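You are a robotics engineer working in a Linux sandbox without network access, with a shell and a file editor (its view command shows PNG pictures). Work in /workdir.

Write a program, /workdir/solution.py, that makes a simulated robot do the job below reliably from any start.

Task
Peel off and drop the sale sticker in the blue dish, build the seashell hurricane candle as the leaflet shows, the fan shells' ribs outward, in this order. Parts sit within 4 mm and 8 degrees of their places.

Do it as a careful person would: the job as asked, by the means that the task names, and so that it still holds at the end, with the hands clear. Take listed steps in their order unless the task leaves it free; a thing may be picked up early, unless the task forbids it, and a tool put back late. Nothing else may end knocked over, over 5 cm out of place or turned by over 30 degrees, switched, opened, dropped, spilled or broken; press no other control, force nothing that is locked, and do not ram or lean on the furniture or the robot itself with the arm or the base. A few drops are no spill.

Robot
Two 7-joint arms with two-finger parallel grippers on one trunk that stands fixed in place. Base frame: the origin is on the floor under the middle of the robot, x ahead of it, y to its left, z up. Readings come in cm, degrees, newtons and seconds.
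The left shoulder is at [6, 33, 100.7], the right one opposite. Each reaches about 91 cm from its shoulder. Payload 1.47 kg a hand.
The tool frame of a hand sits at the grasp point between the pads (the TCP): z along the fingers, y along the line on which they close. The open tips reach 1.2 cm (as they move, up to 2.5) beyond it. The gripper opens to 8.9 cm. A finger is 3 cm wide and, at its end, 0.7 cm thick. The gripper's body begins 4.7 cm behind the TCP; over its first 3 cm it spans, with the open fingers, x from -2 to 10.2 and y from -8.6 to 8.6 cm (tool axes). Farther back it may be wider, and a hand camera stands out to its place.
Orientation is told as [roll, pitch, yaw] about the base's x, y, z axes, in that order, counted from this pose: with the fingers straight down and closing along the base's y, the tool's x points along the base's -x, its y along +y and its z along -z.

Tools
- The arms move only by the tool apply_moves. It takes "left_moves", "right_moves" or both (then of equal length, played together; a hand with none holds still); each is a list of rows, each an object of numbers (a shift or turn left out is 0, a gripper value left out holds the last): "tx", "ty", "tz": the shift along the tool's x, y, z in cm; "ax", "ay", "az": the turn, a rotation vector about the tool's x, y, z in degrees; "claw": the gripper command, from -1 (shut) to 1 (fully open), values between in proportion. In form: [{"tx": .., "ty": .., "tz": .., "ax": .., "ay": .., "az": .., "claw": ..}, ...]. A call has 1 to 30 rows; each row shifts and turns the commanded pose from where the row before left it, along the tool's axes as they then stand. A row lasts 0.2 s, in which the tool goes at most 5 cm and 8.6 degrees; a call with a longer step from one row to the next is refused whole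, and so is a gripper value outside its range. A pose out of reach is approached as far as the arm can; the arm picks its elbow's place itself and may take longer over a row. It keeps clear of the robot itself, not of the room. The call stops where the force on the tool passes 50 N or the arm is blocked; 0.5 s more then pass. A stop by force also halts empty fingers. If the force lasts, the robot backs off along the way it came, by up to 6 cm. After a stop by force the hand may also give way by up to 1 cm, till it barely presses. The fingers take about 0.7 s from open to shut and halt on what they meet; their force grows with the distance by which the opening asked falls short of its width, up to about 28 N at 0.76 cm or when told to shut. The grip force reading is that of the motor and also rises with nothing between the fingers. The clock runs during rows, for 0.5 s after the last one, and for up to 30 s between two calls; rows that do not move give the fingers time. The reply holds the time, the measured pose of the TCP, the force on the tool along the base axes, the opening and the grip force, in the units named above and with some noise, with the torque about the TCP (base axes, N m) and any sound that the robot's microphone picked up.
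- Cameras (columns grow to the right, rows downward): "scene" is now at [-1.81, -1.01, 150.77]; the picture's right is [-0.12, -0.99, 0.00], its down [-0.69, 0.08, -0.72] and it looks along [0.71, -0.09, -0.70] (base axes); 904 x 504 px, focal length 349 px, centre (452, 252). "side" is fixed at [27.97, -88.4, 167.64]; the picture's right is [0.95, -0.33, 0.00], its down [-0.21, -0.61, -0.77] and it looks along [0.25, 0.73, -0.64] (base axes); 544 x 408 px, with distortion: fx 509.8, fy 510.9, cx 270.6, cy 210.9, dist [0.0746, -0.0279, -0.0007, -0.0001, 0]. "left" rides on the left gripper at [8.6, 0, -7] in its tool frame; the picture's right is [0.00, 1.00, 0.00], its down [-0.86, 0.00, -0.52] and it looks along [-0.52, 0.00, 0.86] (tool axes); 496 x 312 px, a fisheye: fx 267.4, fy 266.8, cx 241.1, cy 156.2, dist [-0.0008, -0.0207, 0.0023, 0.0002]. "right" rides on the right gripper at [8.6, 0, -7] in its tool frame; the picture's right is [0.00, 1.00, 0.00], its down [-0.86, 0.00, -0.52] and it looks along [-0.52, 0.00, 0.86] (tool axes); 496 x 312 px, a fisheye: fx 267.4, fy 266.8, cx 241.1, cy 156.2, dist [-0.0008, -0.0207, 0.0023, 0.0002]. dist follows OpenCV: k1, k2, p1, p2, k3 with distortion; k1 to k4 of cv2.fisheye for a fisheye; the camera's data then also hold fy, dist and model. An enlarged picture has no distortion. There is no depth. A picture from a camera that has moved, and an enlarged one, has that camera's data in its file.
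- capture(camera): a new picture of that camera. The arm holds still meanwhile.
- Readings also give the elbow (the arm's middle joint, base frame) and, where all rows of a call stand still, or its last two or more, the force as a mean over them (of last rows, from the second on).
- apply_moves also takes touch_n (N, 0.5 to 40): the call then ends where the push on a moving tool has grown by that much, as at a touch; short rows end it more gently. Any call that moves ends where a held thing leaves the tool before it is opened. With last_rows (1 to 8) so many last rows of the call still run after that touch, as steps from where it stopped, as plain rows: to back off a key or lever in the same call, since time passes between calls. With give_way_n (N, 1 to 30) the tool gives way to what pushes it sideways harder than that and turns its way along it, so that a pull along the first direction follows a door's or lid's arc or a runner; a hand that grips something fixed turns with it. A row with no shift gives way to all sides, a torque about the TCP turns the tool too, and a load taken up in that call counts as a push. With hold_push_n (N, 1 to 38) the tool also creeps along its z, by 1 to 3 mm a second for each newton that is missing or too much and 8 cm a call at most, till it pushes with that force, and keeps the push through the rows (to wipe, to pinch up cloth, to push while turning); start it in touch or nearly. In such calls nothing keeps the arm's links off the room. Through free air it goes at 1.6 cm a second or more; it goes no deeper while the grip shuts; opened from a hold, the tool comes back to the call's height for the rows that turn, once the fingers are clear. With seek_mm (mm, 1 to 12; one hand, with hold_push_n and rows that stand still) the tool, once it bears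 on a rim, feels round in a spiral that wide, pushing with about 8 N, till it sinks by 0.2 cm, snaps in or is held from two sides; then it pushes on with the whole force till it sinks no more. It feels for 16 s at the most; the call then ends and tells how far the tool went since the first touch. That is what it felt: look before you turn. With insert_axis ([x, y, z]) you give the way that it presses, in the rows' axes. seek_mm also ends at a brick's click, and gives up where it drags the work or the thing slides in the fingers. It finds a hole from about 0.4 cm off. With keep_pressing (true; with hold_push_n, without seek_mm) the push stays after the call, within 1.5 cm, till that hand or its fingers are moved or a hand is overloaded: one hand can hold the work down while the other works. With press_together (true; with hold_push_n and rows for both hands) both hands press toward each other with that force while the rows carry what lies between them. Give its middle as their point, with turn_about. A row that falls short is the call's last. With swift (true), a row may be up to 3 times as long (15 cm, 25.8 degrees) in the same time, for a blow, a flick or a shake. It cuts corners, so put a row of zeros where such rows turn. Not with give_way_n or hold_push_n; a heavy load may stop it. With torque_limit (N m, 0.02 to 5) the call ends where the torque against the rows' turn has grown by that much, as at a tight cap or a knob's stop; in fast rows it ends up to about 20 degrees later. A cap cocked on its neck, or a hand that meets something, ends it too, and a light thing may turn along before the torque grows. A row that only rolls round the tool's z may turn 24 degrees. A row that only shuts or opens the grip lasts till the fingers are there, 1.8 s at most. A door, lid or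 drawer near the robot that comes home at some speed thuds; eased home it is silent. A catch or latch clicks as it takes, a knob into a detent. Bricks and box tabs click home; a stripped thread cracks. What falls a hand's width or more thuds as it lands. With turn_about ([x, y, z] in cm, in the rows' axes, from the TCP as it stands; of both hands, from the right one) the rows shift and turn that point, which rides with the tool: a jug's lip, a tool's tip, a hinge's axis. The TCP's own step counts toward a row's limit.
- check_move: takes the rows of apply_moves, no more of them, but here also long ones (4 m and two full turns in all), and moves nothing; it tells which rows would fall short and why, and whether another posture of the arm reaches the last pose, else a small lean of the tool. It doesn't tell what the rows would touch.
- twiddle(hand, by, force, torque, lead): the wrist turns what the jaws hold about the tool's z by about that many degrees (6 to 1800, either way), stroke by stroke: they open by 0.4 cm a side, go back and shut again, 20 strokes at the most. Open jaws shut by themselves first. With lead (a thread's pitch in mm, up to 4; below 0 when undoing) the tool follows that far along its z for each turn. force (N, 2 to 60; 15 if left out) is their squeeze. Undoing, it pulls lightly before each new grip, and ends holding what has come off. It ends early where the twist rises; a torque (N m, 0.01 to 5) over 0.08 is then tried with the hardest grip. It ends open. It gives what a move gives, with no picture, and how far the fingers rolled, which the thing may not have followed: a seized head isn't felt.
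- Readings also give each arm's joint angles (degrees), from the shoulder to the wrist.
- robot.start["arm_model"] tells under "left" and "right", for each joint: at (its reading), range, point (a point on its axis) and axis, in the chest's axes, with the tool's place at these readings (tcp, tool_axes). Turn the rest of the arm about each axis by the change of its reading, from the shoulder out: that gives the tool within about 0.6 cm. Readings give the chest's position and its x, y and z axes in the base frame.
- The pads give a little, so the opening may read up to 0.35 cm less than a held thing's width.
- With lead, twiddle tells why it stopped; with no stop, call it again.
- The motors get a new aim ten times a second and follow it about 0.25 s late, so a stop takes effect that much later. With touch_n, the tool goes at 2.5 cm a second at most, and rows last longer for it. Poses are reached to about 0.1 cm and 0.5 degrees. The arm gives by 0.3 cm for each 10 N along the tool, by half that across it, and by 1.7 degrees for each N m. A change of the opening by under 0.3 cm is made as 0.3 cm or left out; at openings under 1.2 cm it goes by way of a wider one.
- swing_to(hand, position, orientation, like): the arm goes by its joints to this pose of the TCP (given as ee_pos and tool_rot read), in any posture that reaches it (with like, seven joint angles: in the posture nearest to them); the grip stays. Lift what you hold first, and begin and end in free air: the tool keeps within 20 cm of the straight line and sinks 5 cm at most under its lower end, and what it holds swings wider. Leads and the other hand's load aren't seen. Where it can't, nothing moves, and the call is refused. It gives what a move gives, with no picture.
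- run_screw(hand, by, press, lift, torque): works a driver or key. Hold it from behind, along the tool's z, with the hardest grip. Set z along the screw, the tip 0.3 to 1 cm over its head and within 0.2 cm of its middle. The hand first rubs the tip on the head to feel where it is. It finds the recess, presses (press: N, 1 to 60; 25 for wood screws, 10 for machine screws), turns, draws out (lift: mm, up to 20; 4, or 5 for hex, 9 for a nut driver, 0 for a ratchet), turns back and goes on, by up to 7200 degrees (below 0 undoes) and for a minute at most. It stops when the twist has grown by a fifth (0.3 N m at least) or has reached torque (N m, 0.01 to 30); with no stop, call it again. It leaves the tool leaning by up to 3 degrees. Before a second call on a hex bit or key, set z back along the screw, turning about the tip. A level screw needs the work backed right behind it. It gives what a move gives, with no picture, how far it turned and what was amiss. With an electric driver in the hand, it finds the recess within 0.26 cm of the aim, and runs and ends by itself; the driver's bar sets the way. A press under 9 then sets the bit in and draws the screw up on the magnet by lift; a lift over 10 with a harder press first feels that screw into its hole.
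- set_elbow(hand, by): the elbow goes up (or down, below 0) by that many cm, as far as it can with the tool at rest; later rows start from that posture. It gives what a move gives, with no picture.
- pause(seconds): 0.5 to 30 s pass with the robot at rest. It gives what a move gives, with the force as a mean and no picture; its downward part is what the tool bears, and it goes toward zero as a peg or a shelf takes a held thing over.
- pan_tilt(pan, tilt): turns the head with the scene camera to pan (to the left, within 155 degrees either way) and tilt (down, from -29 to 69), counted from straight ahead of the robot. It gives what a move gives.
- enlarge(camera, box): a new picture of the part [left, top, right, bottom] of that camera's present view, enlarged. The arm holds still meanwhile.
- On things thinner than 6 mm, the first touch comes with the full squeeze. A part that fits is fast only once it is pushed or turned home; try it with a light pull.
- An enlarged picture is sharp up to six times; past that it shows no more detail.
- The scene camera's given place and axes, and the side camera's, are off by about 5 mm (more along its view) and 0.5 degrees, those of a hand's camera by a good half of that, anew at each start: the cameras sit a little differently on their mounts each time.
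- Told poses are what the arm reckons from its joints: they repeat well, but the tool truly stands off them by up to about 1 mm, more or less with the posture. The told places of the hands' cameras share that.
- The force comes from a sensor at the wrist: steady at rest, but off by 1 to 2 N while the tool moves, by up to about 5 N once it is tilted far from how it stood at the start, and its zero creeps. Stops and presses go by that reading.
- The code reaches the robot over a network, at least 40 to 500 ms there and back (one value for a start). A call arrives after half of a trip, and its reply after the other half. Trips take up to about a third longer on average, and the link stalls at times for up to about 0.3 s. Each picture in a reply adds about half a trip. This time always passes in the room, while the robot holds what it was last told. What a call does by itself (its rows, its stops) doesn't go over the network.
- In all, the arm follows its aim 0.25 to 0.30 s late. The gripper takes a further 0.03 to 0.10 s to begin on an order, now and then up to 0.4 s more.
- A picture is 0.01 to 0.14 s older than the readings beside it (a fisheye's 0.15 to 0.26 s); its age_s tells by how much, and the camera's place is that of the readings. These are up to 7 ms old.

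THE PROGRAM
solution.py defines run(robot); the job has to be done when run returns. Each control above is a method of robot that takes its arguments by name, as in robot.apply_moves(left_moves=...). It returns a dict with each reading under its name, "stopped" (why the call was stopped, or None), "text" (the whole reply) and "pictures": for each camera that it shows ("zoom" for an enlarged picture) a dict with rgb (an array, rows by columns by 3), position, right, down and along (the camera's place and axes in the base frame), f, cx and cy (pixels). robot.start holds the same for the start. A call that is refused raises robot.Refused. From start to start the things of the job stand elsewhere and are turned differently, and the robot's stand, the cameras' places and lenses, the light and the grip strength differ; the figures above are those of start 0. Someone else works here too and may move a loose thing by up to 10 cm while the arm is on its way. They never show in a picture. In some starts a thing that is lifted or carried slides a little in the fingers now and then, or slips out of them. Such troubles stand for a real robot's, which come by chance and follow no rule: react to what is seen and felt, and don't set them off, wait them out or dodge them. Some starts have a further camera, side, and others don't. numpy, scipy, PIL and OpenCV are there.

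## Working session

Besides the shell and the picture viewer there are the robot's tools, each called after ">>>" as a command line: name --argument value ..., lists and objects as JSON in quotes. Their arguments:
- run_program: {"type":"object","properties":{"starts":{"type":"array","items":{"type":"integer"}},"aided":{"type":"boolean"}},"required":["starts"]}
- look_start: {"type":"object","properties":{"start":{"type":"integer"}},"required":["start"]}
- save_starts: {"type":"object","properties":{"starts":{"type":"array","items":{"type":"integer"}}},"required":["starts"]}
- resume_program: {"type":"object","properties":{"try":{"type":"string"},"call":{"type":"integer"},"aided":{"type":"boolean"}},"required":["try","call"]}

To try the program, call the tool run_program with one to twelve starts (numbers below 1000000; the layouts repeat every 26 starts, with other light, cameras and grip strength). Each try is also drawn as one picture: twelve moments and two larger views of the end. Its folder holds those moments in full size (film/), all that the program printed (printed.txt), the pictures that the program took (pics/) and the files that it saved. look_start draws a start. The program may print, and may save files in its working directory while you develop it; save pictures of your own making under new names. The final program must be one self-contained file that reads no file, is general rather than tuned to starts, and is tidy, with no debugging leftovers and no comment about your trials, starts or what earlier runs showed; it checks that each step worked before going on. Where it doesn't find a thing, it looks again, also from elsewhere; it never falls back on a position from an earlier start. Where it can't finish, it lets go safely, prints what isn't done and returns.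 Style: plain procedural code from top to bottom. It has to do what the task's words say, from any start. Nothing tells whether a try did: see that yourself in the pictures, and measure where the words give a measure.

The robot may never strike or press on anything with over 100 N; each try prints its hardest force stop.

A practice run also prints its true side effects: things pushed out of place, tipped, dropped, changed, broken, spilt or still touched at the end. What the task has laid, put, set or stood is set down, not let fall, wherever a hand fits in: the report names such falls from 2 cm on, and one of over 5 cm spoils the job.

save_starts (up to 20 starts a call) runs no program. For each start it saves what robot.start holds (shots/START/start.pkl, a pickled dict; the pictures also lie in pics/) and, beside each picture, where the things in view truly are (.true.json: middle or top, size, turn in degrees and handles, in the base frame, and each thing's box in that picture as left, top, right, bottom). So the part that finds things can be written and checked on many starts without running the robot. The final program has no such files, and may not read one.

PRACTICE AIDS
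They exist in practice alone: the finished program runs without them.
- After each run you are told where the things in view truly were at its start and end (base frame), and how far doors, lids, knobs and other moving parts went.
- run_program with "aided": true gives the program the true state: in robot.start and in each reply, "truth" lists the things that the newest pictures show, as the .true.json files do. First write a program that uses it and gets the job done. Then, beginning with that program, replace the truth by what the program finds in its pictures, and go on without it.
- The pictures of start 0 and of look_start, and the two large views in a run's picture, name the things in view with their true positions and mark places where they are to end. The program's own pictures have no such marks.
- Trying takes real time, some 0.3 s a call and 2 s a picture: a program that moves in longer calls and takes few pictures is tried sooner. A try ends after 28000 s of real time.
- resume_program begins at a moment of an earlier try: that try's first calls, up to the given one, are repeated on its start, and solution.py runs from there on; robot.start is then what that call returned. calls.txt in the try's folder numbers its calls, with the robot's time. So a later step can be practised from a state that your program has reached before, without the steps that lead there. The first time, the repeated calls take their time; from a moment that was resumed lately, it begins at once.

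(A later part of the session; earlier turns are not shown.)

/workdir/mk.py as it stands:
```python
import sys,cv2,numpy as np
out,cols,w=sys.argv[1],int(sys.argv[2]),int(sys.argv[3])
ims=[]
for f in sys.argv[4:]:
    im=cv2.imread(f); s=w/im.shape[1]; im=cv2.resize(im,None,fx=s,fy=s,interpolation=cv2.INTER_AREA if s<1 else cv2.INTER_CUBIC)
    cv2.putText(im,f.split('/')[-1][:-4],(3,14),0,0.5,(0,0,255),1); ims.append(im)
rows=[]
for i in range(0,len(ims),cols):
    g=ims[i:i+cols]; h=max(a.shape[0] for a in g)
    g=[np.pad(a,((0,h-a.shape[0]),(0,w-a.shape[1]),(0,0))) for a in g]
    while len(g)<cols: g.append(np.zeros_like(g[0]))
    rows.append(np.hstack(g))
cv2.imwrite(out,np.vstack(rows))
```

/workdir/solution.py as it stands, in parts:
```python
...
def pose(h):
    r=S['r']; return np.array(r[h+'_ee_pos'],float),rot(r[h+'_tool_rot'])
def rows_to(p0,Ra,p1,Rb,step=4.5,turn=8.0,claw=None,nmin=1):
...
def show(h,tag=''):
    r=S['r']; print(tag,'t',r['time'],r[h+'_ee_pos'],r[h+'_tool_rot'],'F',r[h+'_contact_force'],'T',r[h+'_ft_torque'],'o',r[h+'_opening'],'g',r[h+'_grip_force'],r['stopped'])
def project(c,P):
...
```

View /workdir/v/a.png

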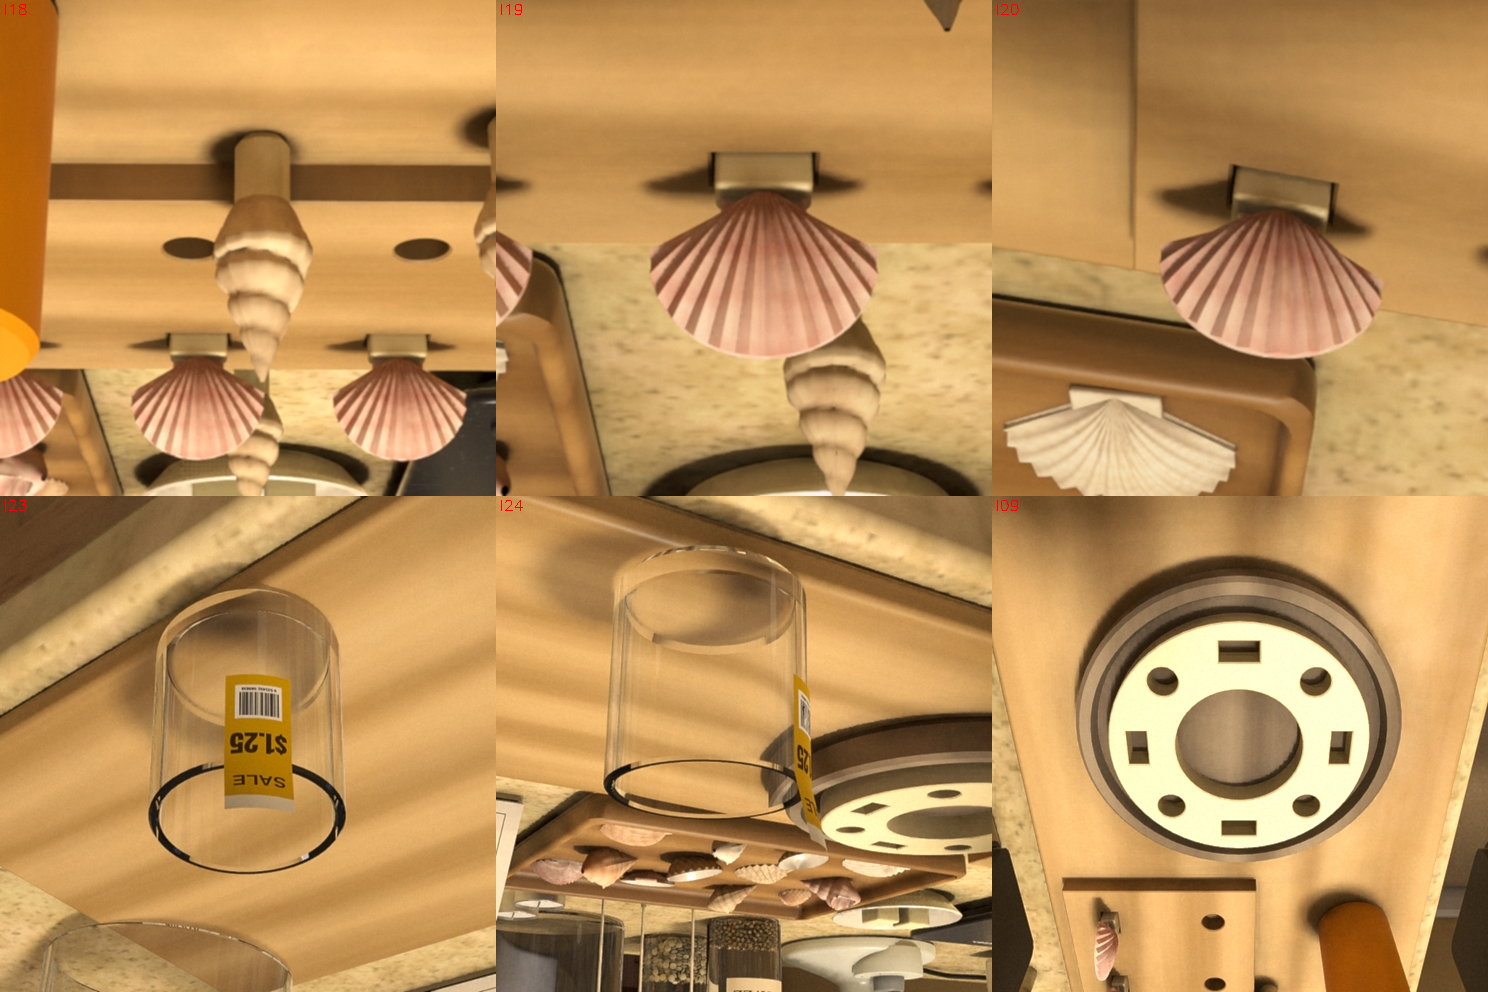

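```bash
cd /workdir; cat > meas1.py <<'E'
import numpy as np,cv2,pickle
from scipy.spatial.transform import Rotation as Rot
from scipy.optimize import least_squares
from scipy.ndimage import map_coordinates,gaussian_filter
np.set_printoptions(precision=3,suppress=True,linewidth=150)
L=pickle.load(open('runs/007_start0/log.pkl','rb'))
def cam(l,c):
    p=l['pic'];A=np.array([p['right'],p['down'],p['along']]).T
    return p['position']+A@c[:3],A@Rot.from_rotvec(c[3:]).as_matrix()
def proj(l,c,P):
    o,A=cam(l,c);q=(P-o)@A;p=l['pic'];return np.stack([p['f']*q[:,0]/q[:,2]+p['cx'],p['f']*q[:,1]/q[:,2]+p['cy']],-1)
def model(g):
    Ro,Ri,rh,Rh,Rs,a,b=g;P=[];N=[]
    t=np.linspace(0,2*np.pi,80,endpoint=False);u=np.c_[np.cos(t),np.sin(t)]
    P+=[u*Ro,u[::2]*Ri];N+=[u,-u[::2]]
    for k in range(4):
        an=k*np.pi/2;e=np.array([np.cos(an),np.sin(an)]);f=np.array([-e[1],e[0]]);d=(e+f)/2**.5
        P+=[d*Rh+u[::5]*rh];N+=[-u[::5]]
        s=np.linspace(-.7,.7,5)[:,None];s3=np.linspace(-.5,.5,3)[:,None]
        for sg in(1,-1):
            P+=[e*(Rs+sg*b)+f*s*a,e*Rs+f*sg*a+e*s3*b];N+=[np.tile(-sg*e,(5,1)),np.tile(-sg*f,(3,1))]
    return np.vstack(P),np.vstack(N)
def world(b,P):
    c,s=np.cos(b[3]),np.sin(b[3]);return np.c_[b[0]+c*P[:,0]-s*P[:,1],b[1]+s*P[:,0]+c*P[:,1],np.full(len(P),b[2])]
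V=[l for l in L if l['tag']=='bed']
x=np.r_[53.8,-6,94.6,0, 5.95,2.93,.72,4.6,4.6,1,.55,np.zeros(12)]
def cc(x,l): return x[11:17] if l['hand']=='left' else x[17:23]
for rng in(14,8,4,3,3):
    obs=[]
    P,N=model(x[4:11])
    for l in V:
        g=gaussian_filter(l['pic']['rgb'].astype(float)[:,:,1],0.8)
        u=proj(l,cc(x,l),world(x,P));n=proj(l,cc(x,l),world(x,P+N*.01))-u
        tt=proj(l,cc(x,l),world(x,P+N[:,::-1]*[1,-1]*.01))-u;m=tt[:,::-1]*[1,-1];m/=np.linalg.norm(m,axis=1)[:,None];m*=np.sign((m*n).sum(1))[:,None]
        s=np.arange(-rng,rng+.01,.25);q=u[:,None]+m[:,None]*s[None,:,None]
        pr=map_coordinates(g,[q[...,1],q[...,0]],order=1);d=-np.gradient(pr,axis=1)
        i=d.argmax(1);w=np.clip(d-.6*d.max(1)[:,None],0,None)*(abs(s[None]-s[i][:,None])<2);off=(w*s).sum(1)/(w.sum(1)+1e-9)
        obs.append((u+m*off[:,None],m,d.max(1)>1.5))
    def res(x,split=False):
        P,N=model(x[4:11]);r=[((proj(l,cc(x,l),world(x,P))-o)*m).sum(1)*ok for l,(o,m,ok) in zip(V,obs)]
        return r if split else np.concatenate(r+[x[11:].reshape(2,6).ravel()/np.tile([.3]*3+[.005]*3,2)])
    x=least_squares(res,x,loss='soft_l1',f_scale=.5).x
    print(x[:11],x[11:14],np.degrees(x[14:17]),x[17:20],np.degrees(x[20:]),np.std(res(x)))
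for l,(o,m,ok) in zip(V,obs):
    P,N=model(x[4:11])
    b=least_squares(lambda b:((proj(l,cc(x,l),world(b,P))-o)*m).sum(1)*ok,x[:4],loss='soft_l1',f_scale=.5)
    print(l['hand'],b.x-x[:4],np.std(b.fun).round(2))
np.save('cal0.npy',x)
E
python3 meas1.py
```

```text
[53.907 -5.977 91.103 -0.004  5.803  2.851  0.617  4.541  4.544  0.857  0.462] [-0.279 -1.686  3.286] [0.554 0.081 0.098] [-0.133 -1.656  3.186] [-0.256  0.2    0.017] 1.0604951616721747
[53.908 -5.976 91.009 -0.004  5.812  2.862  0.654  4.545  4.546  0.855  0.461] [-0.297 -1.706  3.341] [0.621 0.124 0.104] [-0.111 -1.717  3.25 ] [-0.289  0.151 -0.001] 0.8166160156364832
[53.908 -5.976 91.008 -0.004  5.811  2.862  0.654  4.545  4.546  0.855  0.461] [-0.297 -1.706  3.342] [0.62  0.124 0.105] [-0.111 -1.717  3.251] [-0.288  0.151 -0.   ] 0.8165971856236923
[53.908 -5.976 90.997 -0.004  5.811  2.863  0.654  4.545  4.546  0.855  0.461] [-0.298 -1.713  3.353] [0.62  0.125 0.103] [-0.111 -1.723  3.262] [-0.289  0.152 -0.003] 0.8148040092384141
[53.908 -5.976 90.997 -0.004  5.811  2.863  0.654  4.545  4.546  0.855  0.461] [-0.298 -1.712  3.353] [0.62  0.125 0.104] [-0.111 -1.723  3.262] [-0.289  0.152 -0.003] 0.8147070567776304
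right [ 0.048 -0.019  0.036  0.   ] 0.3
right [ 0.094 -0.004 -0.026  0.   ] 0.36
right [ 0.013  0.016 -0.009  0.002] 0.16
right [ 0.043 -0.032  0.046  0.003] 0.2
right [ 0.007 -0.01   0.001  0.001] 0.16
right [ 0.032 -0.008 -0.059 -0.002] 0.28
left [-0.051 -0.002  0.076 -0.   ] 0.35
left [-0.034  0.022 -0.011 -0.001] 0.26
left [-0.032 -0.006 -0.004 -0.001] 0.24
left [-0.047 -0.007 -0.072 -0.003] 0.36
left [-0.022 -0.014 -0.004  0.001] 0.28
left [-0.028 -0.014  0.004 -0.   ] 0.31
```

```bash
cd /workdir; sed -i 's|return r if split else np.concatenate(r+\[|return r if split else np.concatenate(r+[[1000*(x[2]-94.6)]]+[|' meas1.py; cat >> meas1.py <<'E'
def ortho(l,O,U,W,ur,wr,k=80):
    u,w=np.meshgrid(np.arange(ur[0],ur[1],1/k),np.arange(wr[1],wr[0],-1/k))
    P=np.array(O)+u[...,None]*np.array(U)+w[...,None]*np.array(W)
    q=proj(l,cc(x,l),P.reshape(-1,3)).reshape(*u.shape,2).astype('float32')
    im=cv2.remap(l['pic']['rgb'][:,:,::-1].copy(),q[...,0],q[...,1],cv2.INTER_CUBIC)
    for a in np.arange(np.ceil(ur[0]),ur[1],.5):
        X=int((a-ur[0])*k); im[::(3 if a%1==0 else 9),X]=(255,0,0)
    for a in np.arange(np.ceil(wr[0]),wr[1],.5):
        Y=int((wr[1]-a)*k); im[min(Y,len(im)-1),::(3 if a%1==0 else 9)]=(255,0,0)
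        if a%1==0: cv2.putText(im,'%d'%a,(2,Y),0,.5,(0,0,255))
    return im
a=ortho(L[18],[51.8,14,92.2],[0,-1,0],[0,0,1],(-2.5,2.5),(-1,8.5))
b=ortho(L[19],[61.2,12.3,92.2],[0,-1,0],[0,0,1],(-2.5,2.5),(-1,8.5))
an=np.radians(-132+270);n=np.array([np.cos(an),np.sin(an),0]);print(n)
c=ortho(L[23],np.array([44.4,-23.3,92.2])+n*2.85,[-n[1],n[0],0],[0,0,1],(-3.5,3.5),(-1,8.5))
d=ortho(L[24],[44.4,-23.3,92.2],-n,[0,0,1],(-4.5,3.5),(-1,8.5))
cv2.imwrite('v/a.png',np.hstack([a,b,c,d]))
E
python3 meas1.py | sed -n '5p;18p'
```

```text
[53.907 -5.978 94.6   -0.005  5.807  2.86   0.654  4.542  4.542  0.854  0.46 ] [-0.271  0.082  0.304] [0.46  0.062 0.197] [-0.127  0.125  0.191] [-0.307  0.179  0.104] 0.7753995774715197
[-0.743  0.669  0.   ]
```

View /workdir/v/a.png

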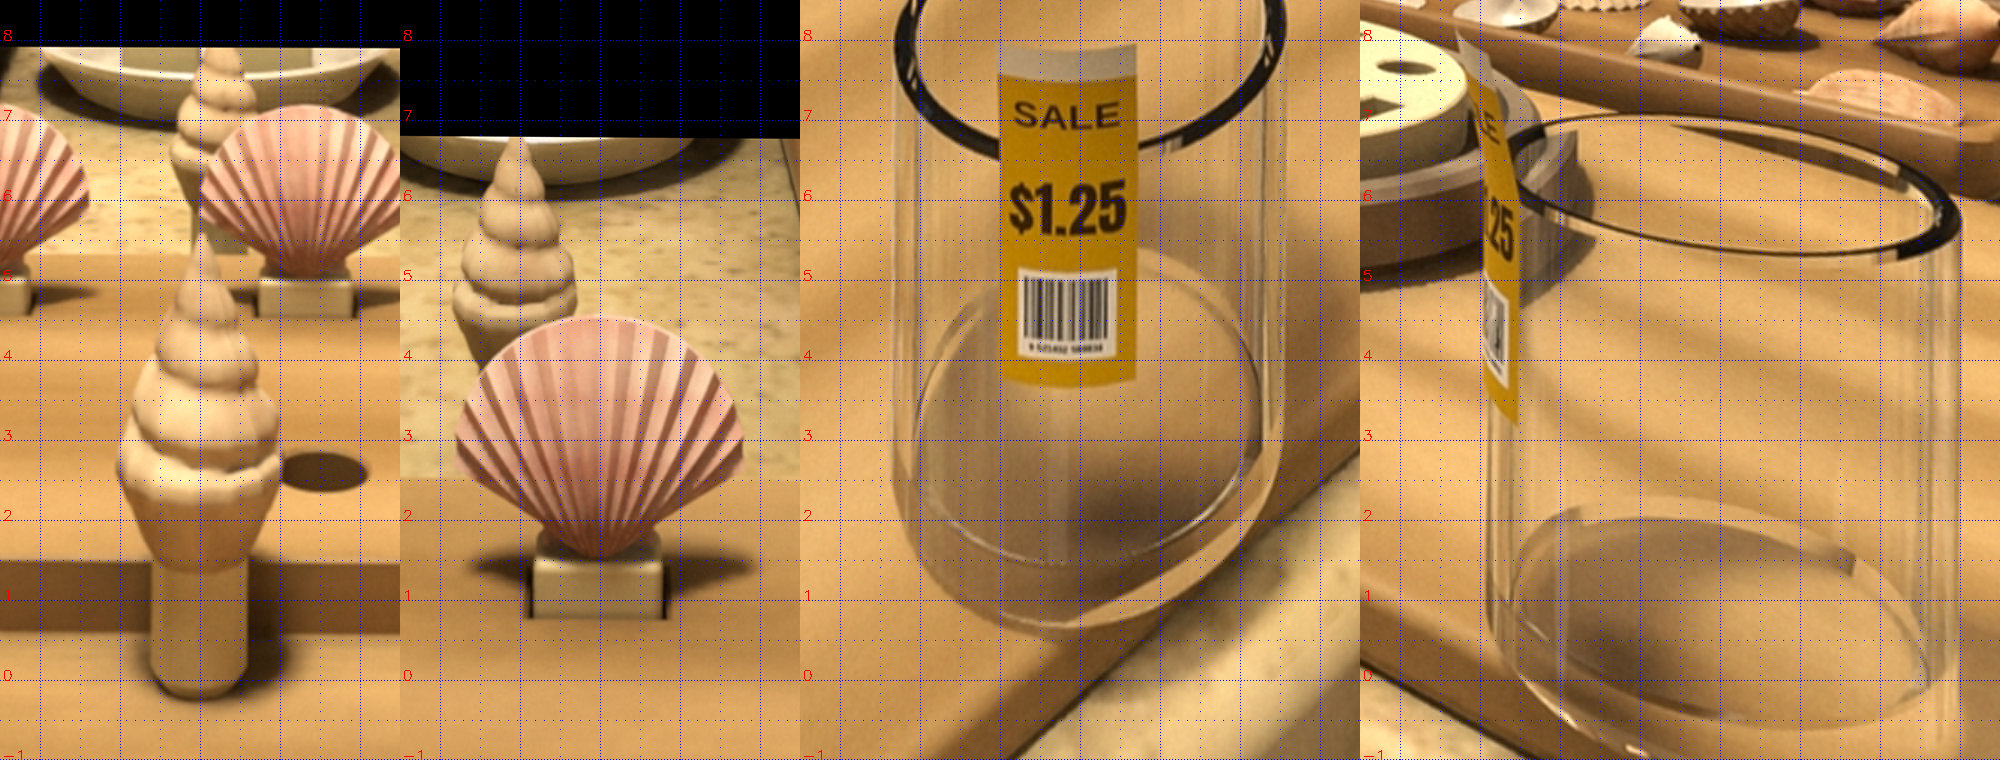

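```bash
cd /workdir; cat > base.py <<'E'
import numpy as np, cv2, pickle, json
from scipy.spatial.transform import Rotation as Rot
np.set_printoptions(precision=2,suppress=True,linewidth=150)
R0=np.diag([-1.0,1.0,-1.0]); RD=np.diag([1.0,-1.0,-1.0]); UP=np.array([0,0,1.0])
SH={'left':np.array([6,33,100.7]),'right':np.array([6,-33,100.7])}
S={}
def rv(v): return Rot.from_rotvec(np.radians(v)).as_matrix()
def rot(rpy): return Rot.from_euler('xyz',rpy,degrees=True).as_matrix()@R0
def wrap(a): return (a+180)%360-180
def ori(az,lean=0,roll=0): return rv([0,0,az])@rv([0,lean,0])@rv([roll,0,0])@RD
def dirv(az): return np.array([np.cos(np.radians(az)),np.sin(np.radians(az)),0])
def azim(v): return np.degrees(np.arctan2(v[1],v[0]))
def ext(w): return 2.5-5.75*(1-np.sqrt(1-((w/2-.8)/5.75)**2))
def init(robot): S['robot']=robot; S['r']=robot.start; S['T']=robot.start.get('truth')
def pose(h):
    r=S['r']; return np.array(r[h+'_ee_pos'],float),rot(r[h+'_tool_rot'])
def split(h,p,R):
    z=R[:,2]; ax=np.cross(-UP,z); s=np.linalg.norm(ax)
    tilt=ax/max(s,1e-9)*np.degrees(np.arctan2(s,-z[2]))
    az=azim((rv(tilt).T@R)[:,0]); a0=azim(p-SH[h])
    return tilt,a0+wrap(az-a0)
def reach(h,p,R):
    d=p-24.68*R[:,2]-SH[h]; al=d@R[:,2]; u=d-al*R[:,2]; n=np.linalg.norm(u)
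    return np.hypot(al,n-7.6),np.degrees(np.arctan2(u@R[:,1],u@R[:,0]))
def rows(h,rw,**kw):
    S['r']=S['robot'].apply_moves(**{h+'_moves':rw},**kw); return S['r']
def go(h,p,R=None,step=4.5,w=None,settle=0,**kw):
    p0,Ra=pose(h); R=Ra if R is None else R; p=np.array(p,float)
    t0,a0=split(h,p0,Ra); t1,a1=split(h,p,R)
    if np.linalg.norm(p-p0)<6 and abs(wrap(a1-a0))<20: a1=a0+wrap(a1-a0)
    n=int(max(1,np.ceil(np.linalg.norm(p-p0)/step),np.ceil((abs(a1-a0)+np.linalg.norm(t1-t0))/8.3)))
    rw=[];Rp=Ra
    for i in range(1,n+1):
        s=i/n; Rn=rv(t0+(t1-t0)*s)@ori(a0+(a1-a0)*s)
        t=Rp.T@(p-p0)/n; a=np.degrees(Rot.from_matrix(Rp.T@Rn).as_rotvec()); Rp=Rn
        rw.append(dict(zip(('tx','ty','tz','ax','ay','az'),map(float,np.r_[t,a]))))
    if w is not None: rw[0]['claw']=float(np.clip(w/8.89*2-1,-1,1))
    rw+=[{'tx':0.0}]*settle
    for i in range(0,len(rw),30):
        r=rows(h,rw[i:i+30],**kw)
        if r['stopped']: break
    e=np.linalg.norm(pose(h)[0]-p)
    if e>.25 and not r['stopped']: print('SHORT',h,p,pose(h)[0],reach(h,p,R),r['text'][:200].replace('\n',' | '))
    return r
def jaw(h,w): return rows(h,[{'claw':float(np.clip(w/8.89*2-1,-1,1))}])
def show(h,tag=''):
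    r=S['r']; extra=[l for l in r['text'].split('\n') if not l.startswith(('time','left_','right_','chest','head','left joints','right joints'))]
    print(tag,'t',r['time'],r[h+'_ee_pos'],r[h+'_tool_rot'],'F',r[h+'_contact_force'],'o',r[h+'_opening'],'g',r[h+'_grip_force'],r['stopped'] or '',extra or '')
def project(c,P):
    P=np.atleast_2d(P)-c['position']
    x,y,z=P@c['right'],P@c['down'],P@c['along']
    if c.get('model')=='fisheye':
        r=np.hypot(x,y)+1e-9; th=np.arctan2(r,z); k=c['dist']
        d=th*(1+k[0]*th**2+k[1]*th**4+k[2]*th**6+k[3]*th**8)
        u,v=x/r*d,y/r*d
    else: u,v=x/z,y/z
    return np.stack([c['f']*u+c['cx'],c.get('fy',c['f'])*v+c['cy']],-1)
def camnow(name):
    c=dict(S['robot'].start['pictures'][name])
    if name in SH:
        p,R=pose(name); c.update(position=p+R@[8.6,0,-7],right=R@[0,1,0],down=R@[-.856,0,-.517],along=R@[-.517,0,.856])
    elif 'scene' in S: c=S['scene']
    return c
def zoom(camname,P,halfcm,asp=None):
    c=camnow(camname); asp=asp or (1.79 if camname=='scene' else 1)
    u=project(c,P)[0]; d=np.linalg.norm(np.array(P)-c['position']); w=halfcm/d*c['f']
    H,W=c['rgb'].shape[:2]
    box=[int(max(0,u[0]-w*asp)),int(max(0,u[1]-w)),int(min(W,u[0]+w*asp)),int(min(H,u[1]+w))]
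    r=S['robot'].enlarge(camera=camname,box=box); S['T']=r.get('truth')
    return r['pictures']['zoom']
def look():
    r=S['robot'].capture(camera='scene'); S['T']=r.get('truth'); S['scene']=r['pictures']['scene']
def things(name,T=None):
    T=T or S['T']; T=T['things'] if isinstance(T,dict) else T
    return [t for t in T if name in t['name']]
def near(name,p,T=None):
    L=things(name,T); return min(L,key=lambda t:np.linalg.norm(np.array(t['centre'])-p)) if L else None
def brief(t): return t and (t['centre'],t['yaw'],t['tilt'])
E
cat > ex3.py <<'E'
def run(robot):
    init(robot)
    go('left',[28,42,120],ori(90)); go('right',[28,-42,120],ori(-90)); look(); T0=S['T']
    g=np.array(things('small glass')[0]['centre']); na=things('small glass')[0]['yaw']+270; n=dirv(na)
    dish=np.array(things('dish')[0]['centre'])
    R=ori(na+180,15); tip=np.r_[g[:2],96.2]; p=tip-R[:,2]*ext(5.6)
    go('right',p+[0,0,10],R,w=7.5); show('right','hover'); print('truth in move' ,'truth' in S['r'])
    go('right',p,R,touch_n=5); show('right','down')
    jaw('right',0); show('right','grip')
    go('right',p+[0,0,12]); show('right','lift')
    G=np.array([44,-6,106.]); Rg=ori(-90,15+15)
    go('right',G-Rg[:,2]*ext(5.6),Rg,settle=2); show('right','at peel')
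    Q=Rg@R.T; tab=G+Q@(n*3.2+[0,0,92.2+7.9-96.2]); print('tab',tab)
    zoom('scene',tab,9); print(brief(things('small glass')[0]),brief(things('sticker')[0]))
    Rl=ori(180,0,30); print(Rl[:,2])
    pl=tab-Rl[:,2]*(2.5-1.2)
    go('left',pl-Rl[:,2]*10,Rl,w=2.2); show('left','pre')
    go('left',pl-Rl[:,2]*3,Rl,settle=2); show('left','pre2'); zoom('left',tab,4)
    go('left',pl,Rl,settle=2,touch_n=4); show('left','at tab'); zoom('scene',tab,9); zoom('left',tab,4)
    jaw('left',0); show('left','pinch'); zoom('scene',tab,6)
    out=Q@n; dn=-Q@UP
    for k,(a,b) in enumerate(((1.0,.6),(1.8,1.8),(2.6,2.8),(3.4,3.8),(4.6,4.4),(7,4.4))):
        go('left',pl+out*a+dn*b,Rl,step=.3,settle=3); show('left','peel%d'%k); zoom('scene',tab+[0,2,-2],6); print(brief(things('small glass')[0]),[brief(t) for t in things('sticker')])
    go('left',pl+[0,12,0]); 
    Rd=ori(180); go('left',dish+[0,0,14],Rd,settle=2); zoom('scene',dish+[0,0,6],9)
    go('left',dish+[0,0,7.5],Rd,settle=2);zoom('scene',dish+[0,0,3],6); jaw('left',4); show('left','open'); go('left',dish+[0,0,14],settle=2);zoom('scene',dish+[0,0,4],9); print([brief(t) for t in things('sticker')])
    go('right',p+[0,0,10],R); go('right',p+[0,0,1],R); go('right',p-[0,0,.5],R,touch_n=4,step=.3); show('right','set')
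    jaw('right',7.5); go('right',p+[0,0,10]); go('right',[28,-42,120],ori(-90))
    bed=np.array(things('wax bed',T0)[0]['centre'])
    fans=sorted([np.array(t['centre']) for t in things('fan shell',T0)],key=lambda c:c[1])
    for k,(f,sa,err) in enumerate(zip(fans,(180,90,0,270),((0,0),(.1,0),(0,.2),(.2,-.2)))):
        best=min(((max(abs(reach('left',f,ori(a))[1]),abs(reach('left',bed,ori(a+sa-180))[1])),a) for a in(0,180)))
        a=best[1]; R=ori(a); p=np.r_[f[:2],92.2+2.6+2.5]
        go('left',p+[0,0,8],R,w=2.4); go('left',p,R,touch_n=5); show('left','fan down'); jaw('left',0); show('left','grip')
        go('left',p+[0,0,2],step=.5); go('left',p+[0,0,7]); zoom('left',pose('left')[0]-[0,0,3.5],3); print(brief(near('fan shell',p+[0,0,4])))
        q=bed+dirv(sa)*4.55+[err[0],err[1],0]; q[2]=p[2]+1.2; Rq=ori(a+sa-180)
        go('left',q+[0,0,5],Rq); go('left',q+[0,0,1.7],Rq,settle=2); show('left','hover'); zoom('left',q-[0,0,3],5); print(q,brief(near('fan shell',q)))
        zoom('scene',q-[0,0,3],4)
        go('left',q-[0,0,.3],Rq,step=.2,touch_n=3); show('left','ins')
        if pose('left')[0][2]>q[2]+.4:
            rows('left',[{'tx':0}]*5,hold_push_n=6,seek_mm=4); show('left','seek')
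        jaw('left',2.2); go('left',q+[0,0,6]); look(); print(brief(near('fan shell',q)),brief(things('wax bed')[0]))
E
cat base.py ex3.py > solution.py
```

```text
(no output)
```

>>> run_program --starts '[0]' --aided true

```text
start 0: the program ran to its end; ended at 164 s after 102 calls; force stops 0; side effects: none; picture: runs/008_start0/film.png
truly, at the start (base frame, cm): sale sticker middle [42.2, -21.3, 97.9], turned -132.0 degrees; blue dish middle [45.6, 27.4, 93.1], turned 4.0 degrees; wax bed middle [53.8, -6.0, 93.4], turned -90.0 degrees; pink fan shell middle [61.2, 23.5, 94.4], turned -90.0 degrees; brown spiral shell middle [54.6, 29.1, 93.8], turned -178.0 degrees; pink fan shell middle [61.2, 17.9, 94.4], turned -90.0 degrees; brown spiral shell middle [68.1, 13.8, 93.8], turned -176.0 degrees; pink fan shell middle [61.2, 12.3, 94.4], turned -90.0 degrees; brown spiral shell middle [51.8, 14.0, 95.0], turned -135.0 degrees; pink fan shell middle [61.2, 6.7, 94.4], turned -90.0 degrees; brown spiral shell middle [50.7, 19.4, 95.0], turned -113.0 degrees; small glass middle [44.4, -23.3, 95.3], turned -132.0 degrees; tall orange candle middle [46.8, 8.0, 95.9], turned -90.0 degrees; glass chimney middle [60.5, -40.7, 97.8], turned -64.0 degrees; project board middle [53.8, -6.0, 92.1], turned -90.0 degrees; wax pouring pitcher middle [54.0, 42.0, 99.1], turned -130.0 degrees
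truly, at the end (base frame, cm): sale sticker middle [45.4, 28.1, 92.5], turned 179.0 degrees; blue dish middle [45.6, 27.4, 93.1], turned 4.0 degrees; wax bed middle [53.8, -6.0, 93.4], turned -90.0 degrees; pink fan shell middle [61.2, 23.5, 94.4], turned -90.0 degrees; brown spiral shell middle [54.6, 29.1, 93.8], turned -178.0 degrees; pink fan shell middle [61.2, 17.8, 94.4], turned -91.0 degrees; brown spiral shell middle [68.1, 13.8, 93.8], turned -176.0 degrees; pink fan shell middle [61.2, 12.3, 94.4], turned -90.0 degrees; brown spiral shell middle [51.8, 14.0, 95.0], turned -135.0 degrees; pink fan shell middle [61.2, 6.7, 94.4], turned -90.0 degrees; brown spiral shell middle [50.7, 19.4, 95.0], turned -113.0 degrees; small glass middle [44.4, -23.3, 95.3], turned -132.0 degrees; tall orange candle middle [46.8, 8.0, 95.9], turned -90.0 degrees; glass chimney middle [60.5, -40.7, 97.8], turned -64.0 degrees; project board middle [53.8, -6.0, 92.1], turned -90.0 degrees; whelk shell middle [71.0, -7.8, 92.3], turned 64.0 degrees
truly, parts that move: kettle switch turns from 0 (shut) to 14 (open) degrees: 0 at the start, 0 to 0 on the way, 0 at the end; kitchen scale tare button slides from 0 (shut) to 2 (open) mm: -0 at the start, -0 to -0 on the way, -0 at the end
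20.0  
[53.9  -1.45 98.5 ] ([61.2, 6.7, 94.4], -90.0, 0)
ins t 115.8 [53.87, -1.46, 98.28] [-0.1, 0.3, 90.1] F [0.1, 0.0, -0.1] o 0.0 g 19.9  
([61.2, 6.7, 94.4], -90.0, 0) ([53.8, -6.0, 93.4], -90.0, 0)
fan down t 124.9 [61.28, 17.84, 98.5] [-0.1, 0.2, 179.9] F [-0.1, 0.2, 1.3] o 2.51 g 0.2 stopped in row 2 (left hand): the force on the tool changed by as much as was asked; the commanded pose now lies on the row's line, as far along as the tool got ["stopped in row 2 (left hand): the force on the tool changed by as much as was asked; the commanded pose now lies on the row's line, as far along as the tool got"]
grip t 126.2 [61.27, 17.82, 99.02] [0.1, 0.6, 179.9] F [0.2, 0.7, 6.1] o 0.0 g 21.2  
SHORT left [61.2 17.9 99.3] [61.23 17.86 99.03] (np.float64(54.546685879762464), np.float64(15.200308934059693)) time: 127.1 | left_ee_pos: [61.23, 17.86, 99.03] | left_tool_rot: [0.1, 0.5, 179.8] | left_contact_force: [0.3, 0.0, 3.6] | left_ft_torque: [-0.07, 0.01, 0.0] | left_opening: 0.0 | left_grip_force: 21.6 | left_join
([61.2, 17.8, 94.4], -91.0, 0)
hover t 134.7 [58.31, -5.77, 100.14] [-0.1, -0.3, 0.2] F [-0.2, 0.0, 0.2] o 0.0 g 22.2  
[58.35 -5.8  98.5 ] ([61.2, 6.7, 94.4], -90.0, 0)
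ins t 137.8 [58.31, -5.81, 98.32] [-0.1, 0.1, 0.2] F [0.2, 0.2, 0.2] o 0.0 g 22.2  
([61.2, 6.7, 94.4], -90.0, 0) ([53.8, -6.0, 93.4], -90.0, 0)
fan down t 149.5 [61.24, 23.47, 98.47] [-0.2, -0.1, 179.9] F [0.3, 0.2, 0.3] o 2.55 g 0.8 stopped in row 2 (left hand): the force on the tool changed by as much as was asked; the commanded pose now lies on the row's line, as far along as the tool got ["stopped in row 2 (left hand): the force on the tool changed by as much as was asked; the commanded pose now lies on the row's line, as far along as the tool got"]
grip t 150.8 [61.29, 23.47, 98.99] [-0.1, 0.4, 179.9] F [0.3, 0.2, 6.9] o 0.0 g 22.2  
SHORT left [61.2 23.5 99.3] [61.14 23.47 99.02] (np.float64(53.54975863901628), np.float64(9.670065264711852)) time: 151.6 | left_ee_pos: [61.14, 23.47, 99.02] | left_tool_rot: [-0.2, 0.2, 179.9] | left_contact_force: [0.0, 0.1, 4.6] | left_ft_torque: [-0.02, -0.05, 0.0] | left_opening: 0.0 | left_grip_force: 21.6 | left_jo
([61.1, 23.5, 94.4], -90.0, 2)
hover t 158.6 [54.03, -10.81, 100.16] [0.0, 0.0, -90.0] F [-0.1, 0.2, -0.1] o 0.0 g 21.5  
[ 54.   -10.75  98.5 ] ([61.2, 6.7, 94.4], -90.0, 0)
ins t 161.7 [54.05, -10.69, 98.12] [0.0, 0.0, -90.0] F [-0.2, 0.3, 0.2] o 0.0 g 21.7  
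([61.2, 6.7, 94.4], -90.0, 0) ([53.8, -6.0, 93.4], -90.0, 0)
```

```bash
cd /workdir; cut -c1-190 runs/008_start0/printed.txt | head -42; P=runs/008_start0/pics; python3 mk.py v/a.png 4 450 $(ls $P/*zoom.png | head -16)
```

```text
hover t 18.4 [44.72, -23.64, 108.15] [0.4, -15.1, 137.9] F [0.2, -0.4, 0.4] o 7.49 g 0.2  
truth in move True
down t 23.0 [44.85, -23.68, 98.28] [0.3, -15.0, 137.8] F [0.3, -0.3, 0.0] o 7.49 g 0.1  
grip t 24.6 [44.83, -23.73, 98.3] [-0.3, -14.9, 138.1] F [0.1, -0.2, 0.2] o 5.59 g 28.0  
lift t 25.9 [44.86, -23.66, 110.22] [-0.1, -14.9, 138.0] F [0.4, -0.4, -1.2] o 5.59 g 28.0  
at peel t 28.8 [43.95, -7.1, 107.9] [-0.2, -30.0, 90.2] F [-0.2, -0.7, -0.9] o 5.59 g 27.8  
tab [ 44.    -3.92 110.6 ]
([43.9, -5.8, 105.1], 180.0, 15) ([43.9, -3.5, 108.4], 180.0, 75)
[-0.   -0.5  -0.87]
pre t 37.8 [43.99, 1.77, 120.3] [-29.7, 0.0, -0.4] F [-0.4, 0.9, 1.7] o 2.2 g 0.0  
pre2 t 39.3 [44.0, -1.83, 114.31] [-30.3, 0.0, 0.3] F [-0.7, 0.7, 2.1] o 2.2 g 0.0  
at tab t 41.8 [44.0, -3.26, 111.81] [-30.0, 0.0, 0.0] F [-0.4, 0.9, 1.9] o 2.17 g 0.1  
pinch t 43.6 [44.14, -2.97, 111.87] [-29.5, 0.0, 0.2] F [-1.1, 6.2, 3.0] o 0.57 g 26.5  
peel0 t 45.9 [44.06, -2.08, 111.51] [-30.2, -0.1, -0.1] F [-0.6, 5.7, 3.3] o 0.42 g 25.3  
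([43.9, -6.1, 105.0], 180.0, 15) [([44.0, -3.2, 108.0], 180.0, 91)]
peel1 t 48.4 [44.01, -1.12, 110.47] [-30.0, -0.4, 0.2] F [-0.6, 5.5, 3.8] o 0.23 g 24.5  
([43.9, -6.1, 105.0], 180.0, 15) [([43.9, -2.6, 107.0], 180.0, 102)]
SHORT left [ 44.    -0.03 109.69] [ 43.92  -0.23 109.48] (np.float64(45.670909273252065), np.float64(-138.9410584530838)) time: 50.9 | left_ee_pos: [43.92, -0.23, 109.48] | left_tool_rot: [-
peel2 t 50.9 [43.92, -0.23, 109.48] [-30.2, 0.2, -0.1] F [2.0, 2.5, 2.5] o 0.19 g 24.6  
([43.8, -5.8, 105.1], -180.0, 15) [([43.8, -1.8, 106.1], 180.0, 107)]
peel3 t 53.4 [43.95, 0.91, 108.9] [-30.3, 0.4, -0.2] F [-0.6, 0.7, 1.9] o 0.19 g 24.5  
([43.9, -5.8, 105.1], 180.0, 15) [([43.8, -0.7, 105.5], 180.0, 108)]
peel4 t 55.9 [44.03, 2.32, 108.69] [-29.9, -0.2, -0.2] F [-0.4, 1.1, 2.3] o 0.19 g 24.4  
([43.9, -5.8, 105.1], 180.0, 15) [([43.9, 0.7, 105.3], 180.0, 107)]
peel5 t 59.0 [43.94, 4.63, 109.26] [-29.9, -0.2, 0.3] F [-0.4, 0.8, 1.7] o 0.19 g 24.3  
([43.9, -5.8, 105.1], 180.0, 15) [([43.9, 3.0, 105.9], -180.0, 107)]
open t 65.7 [45.51, 27.41, 100.6] [0.3, 0.0, -0.2] F [0.1, 0.0, -0.1] o 3.99 g 0.1  
[([45.4, 28.0, 92.5], 178.0, 24)]
set t 72.8 [44.85, -23.66, 98.3] [0.0, -15.0, 138.1] F [0.0, -0.6, 0.2] o 5.59 g 27.7 stopped in row 5 (right hand): the force on the tool changed by as much as was asked; the commanded pose
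fan down t 87.3 [61.23, 6.69, 98.54] [0.2, 0.0, 179.8] F [-0.1, 0.1, 1.0] o 2.39 g 0.0 stopped in row 2 (left hand): the force on the tool changed by as much as was asked; the commanded pose
grip t 88.6 [61.27, 6.71, 99.02] [0.4, 0.3, 179.8] F [0.1, 0.6, 6.6] o 0.0 g 22.2  
SHORT left [61.2  6.7 99.3] [61.1   6.73 99.02] (np.float64(58.18892113108643), np.float64(25.26813239880745)) time: 89.5 | left_ee_pos: [61.1, 6.73, 99.02] | left_tool_rot: [0.4, 0.1, 179.8
([61.1, 6.7, 94.4], -90.0, 2)
hover t 93.6 [49.28, -5.9, 100.17] [-0.2, -0.3, -180.0] F [-0.2, 0.0, 0.1] o 0.0 g 22.4  
[49.25 -6.   98.5 ] ([61.2, 6.7, 94.4], -90.0, 0)
ins t 96.7 [49.29, -6.01, 98.16] [0.1, 0.0, 180.0] F [0.2, 0.0, 0.5] o 0.0 g 22.1  
([61.2, 6.7, 94.4], -90.0, 0) ([53.8, -6.0, 93.4], -90.0, 0)
fan down t 105.1 [61.24, 12.31, 98.6] [-0.2, 0.2, -179.9] F [-0.2, -0.3, 0.7] o 2.43 g 0.0 stopped in row 2 (left hand): the force on the tool changed by as much as was asked; the commanded 
grip t 106.2 [61.3, 12.25, 99.02] [-0.1, 0.5, -179.9] F [0.3, 0.5, 6.2] o 0.0 g 21.5  
SHORT left [61.2 12.3 99.3] [61.21 12.27 99.02] (np.float64(56.19050181193371), np.float64(20.663912724378147)) time: 107.1 | left_ee_pos: [61.21, 12.27, 99.02] | left_tool_rot: [-0.2, 0.3, 
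([61.2, 12.3, 94.4], -90.0, 1)
hover t 112.5 [53.87, -1.44, 100.22] [-0.1, 0.3, 90.1] F [0.1, 0.2, -0.1] o 0.0 g 20.0  
```

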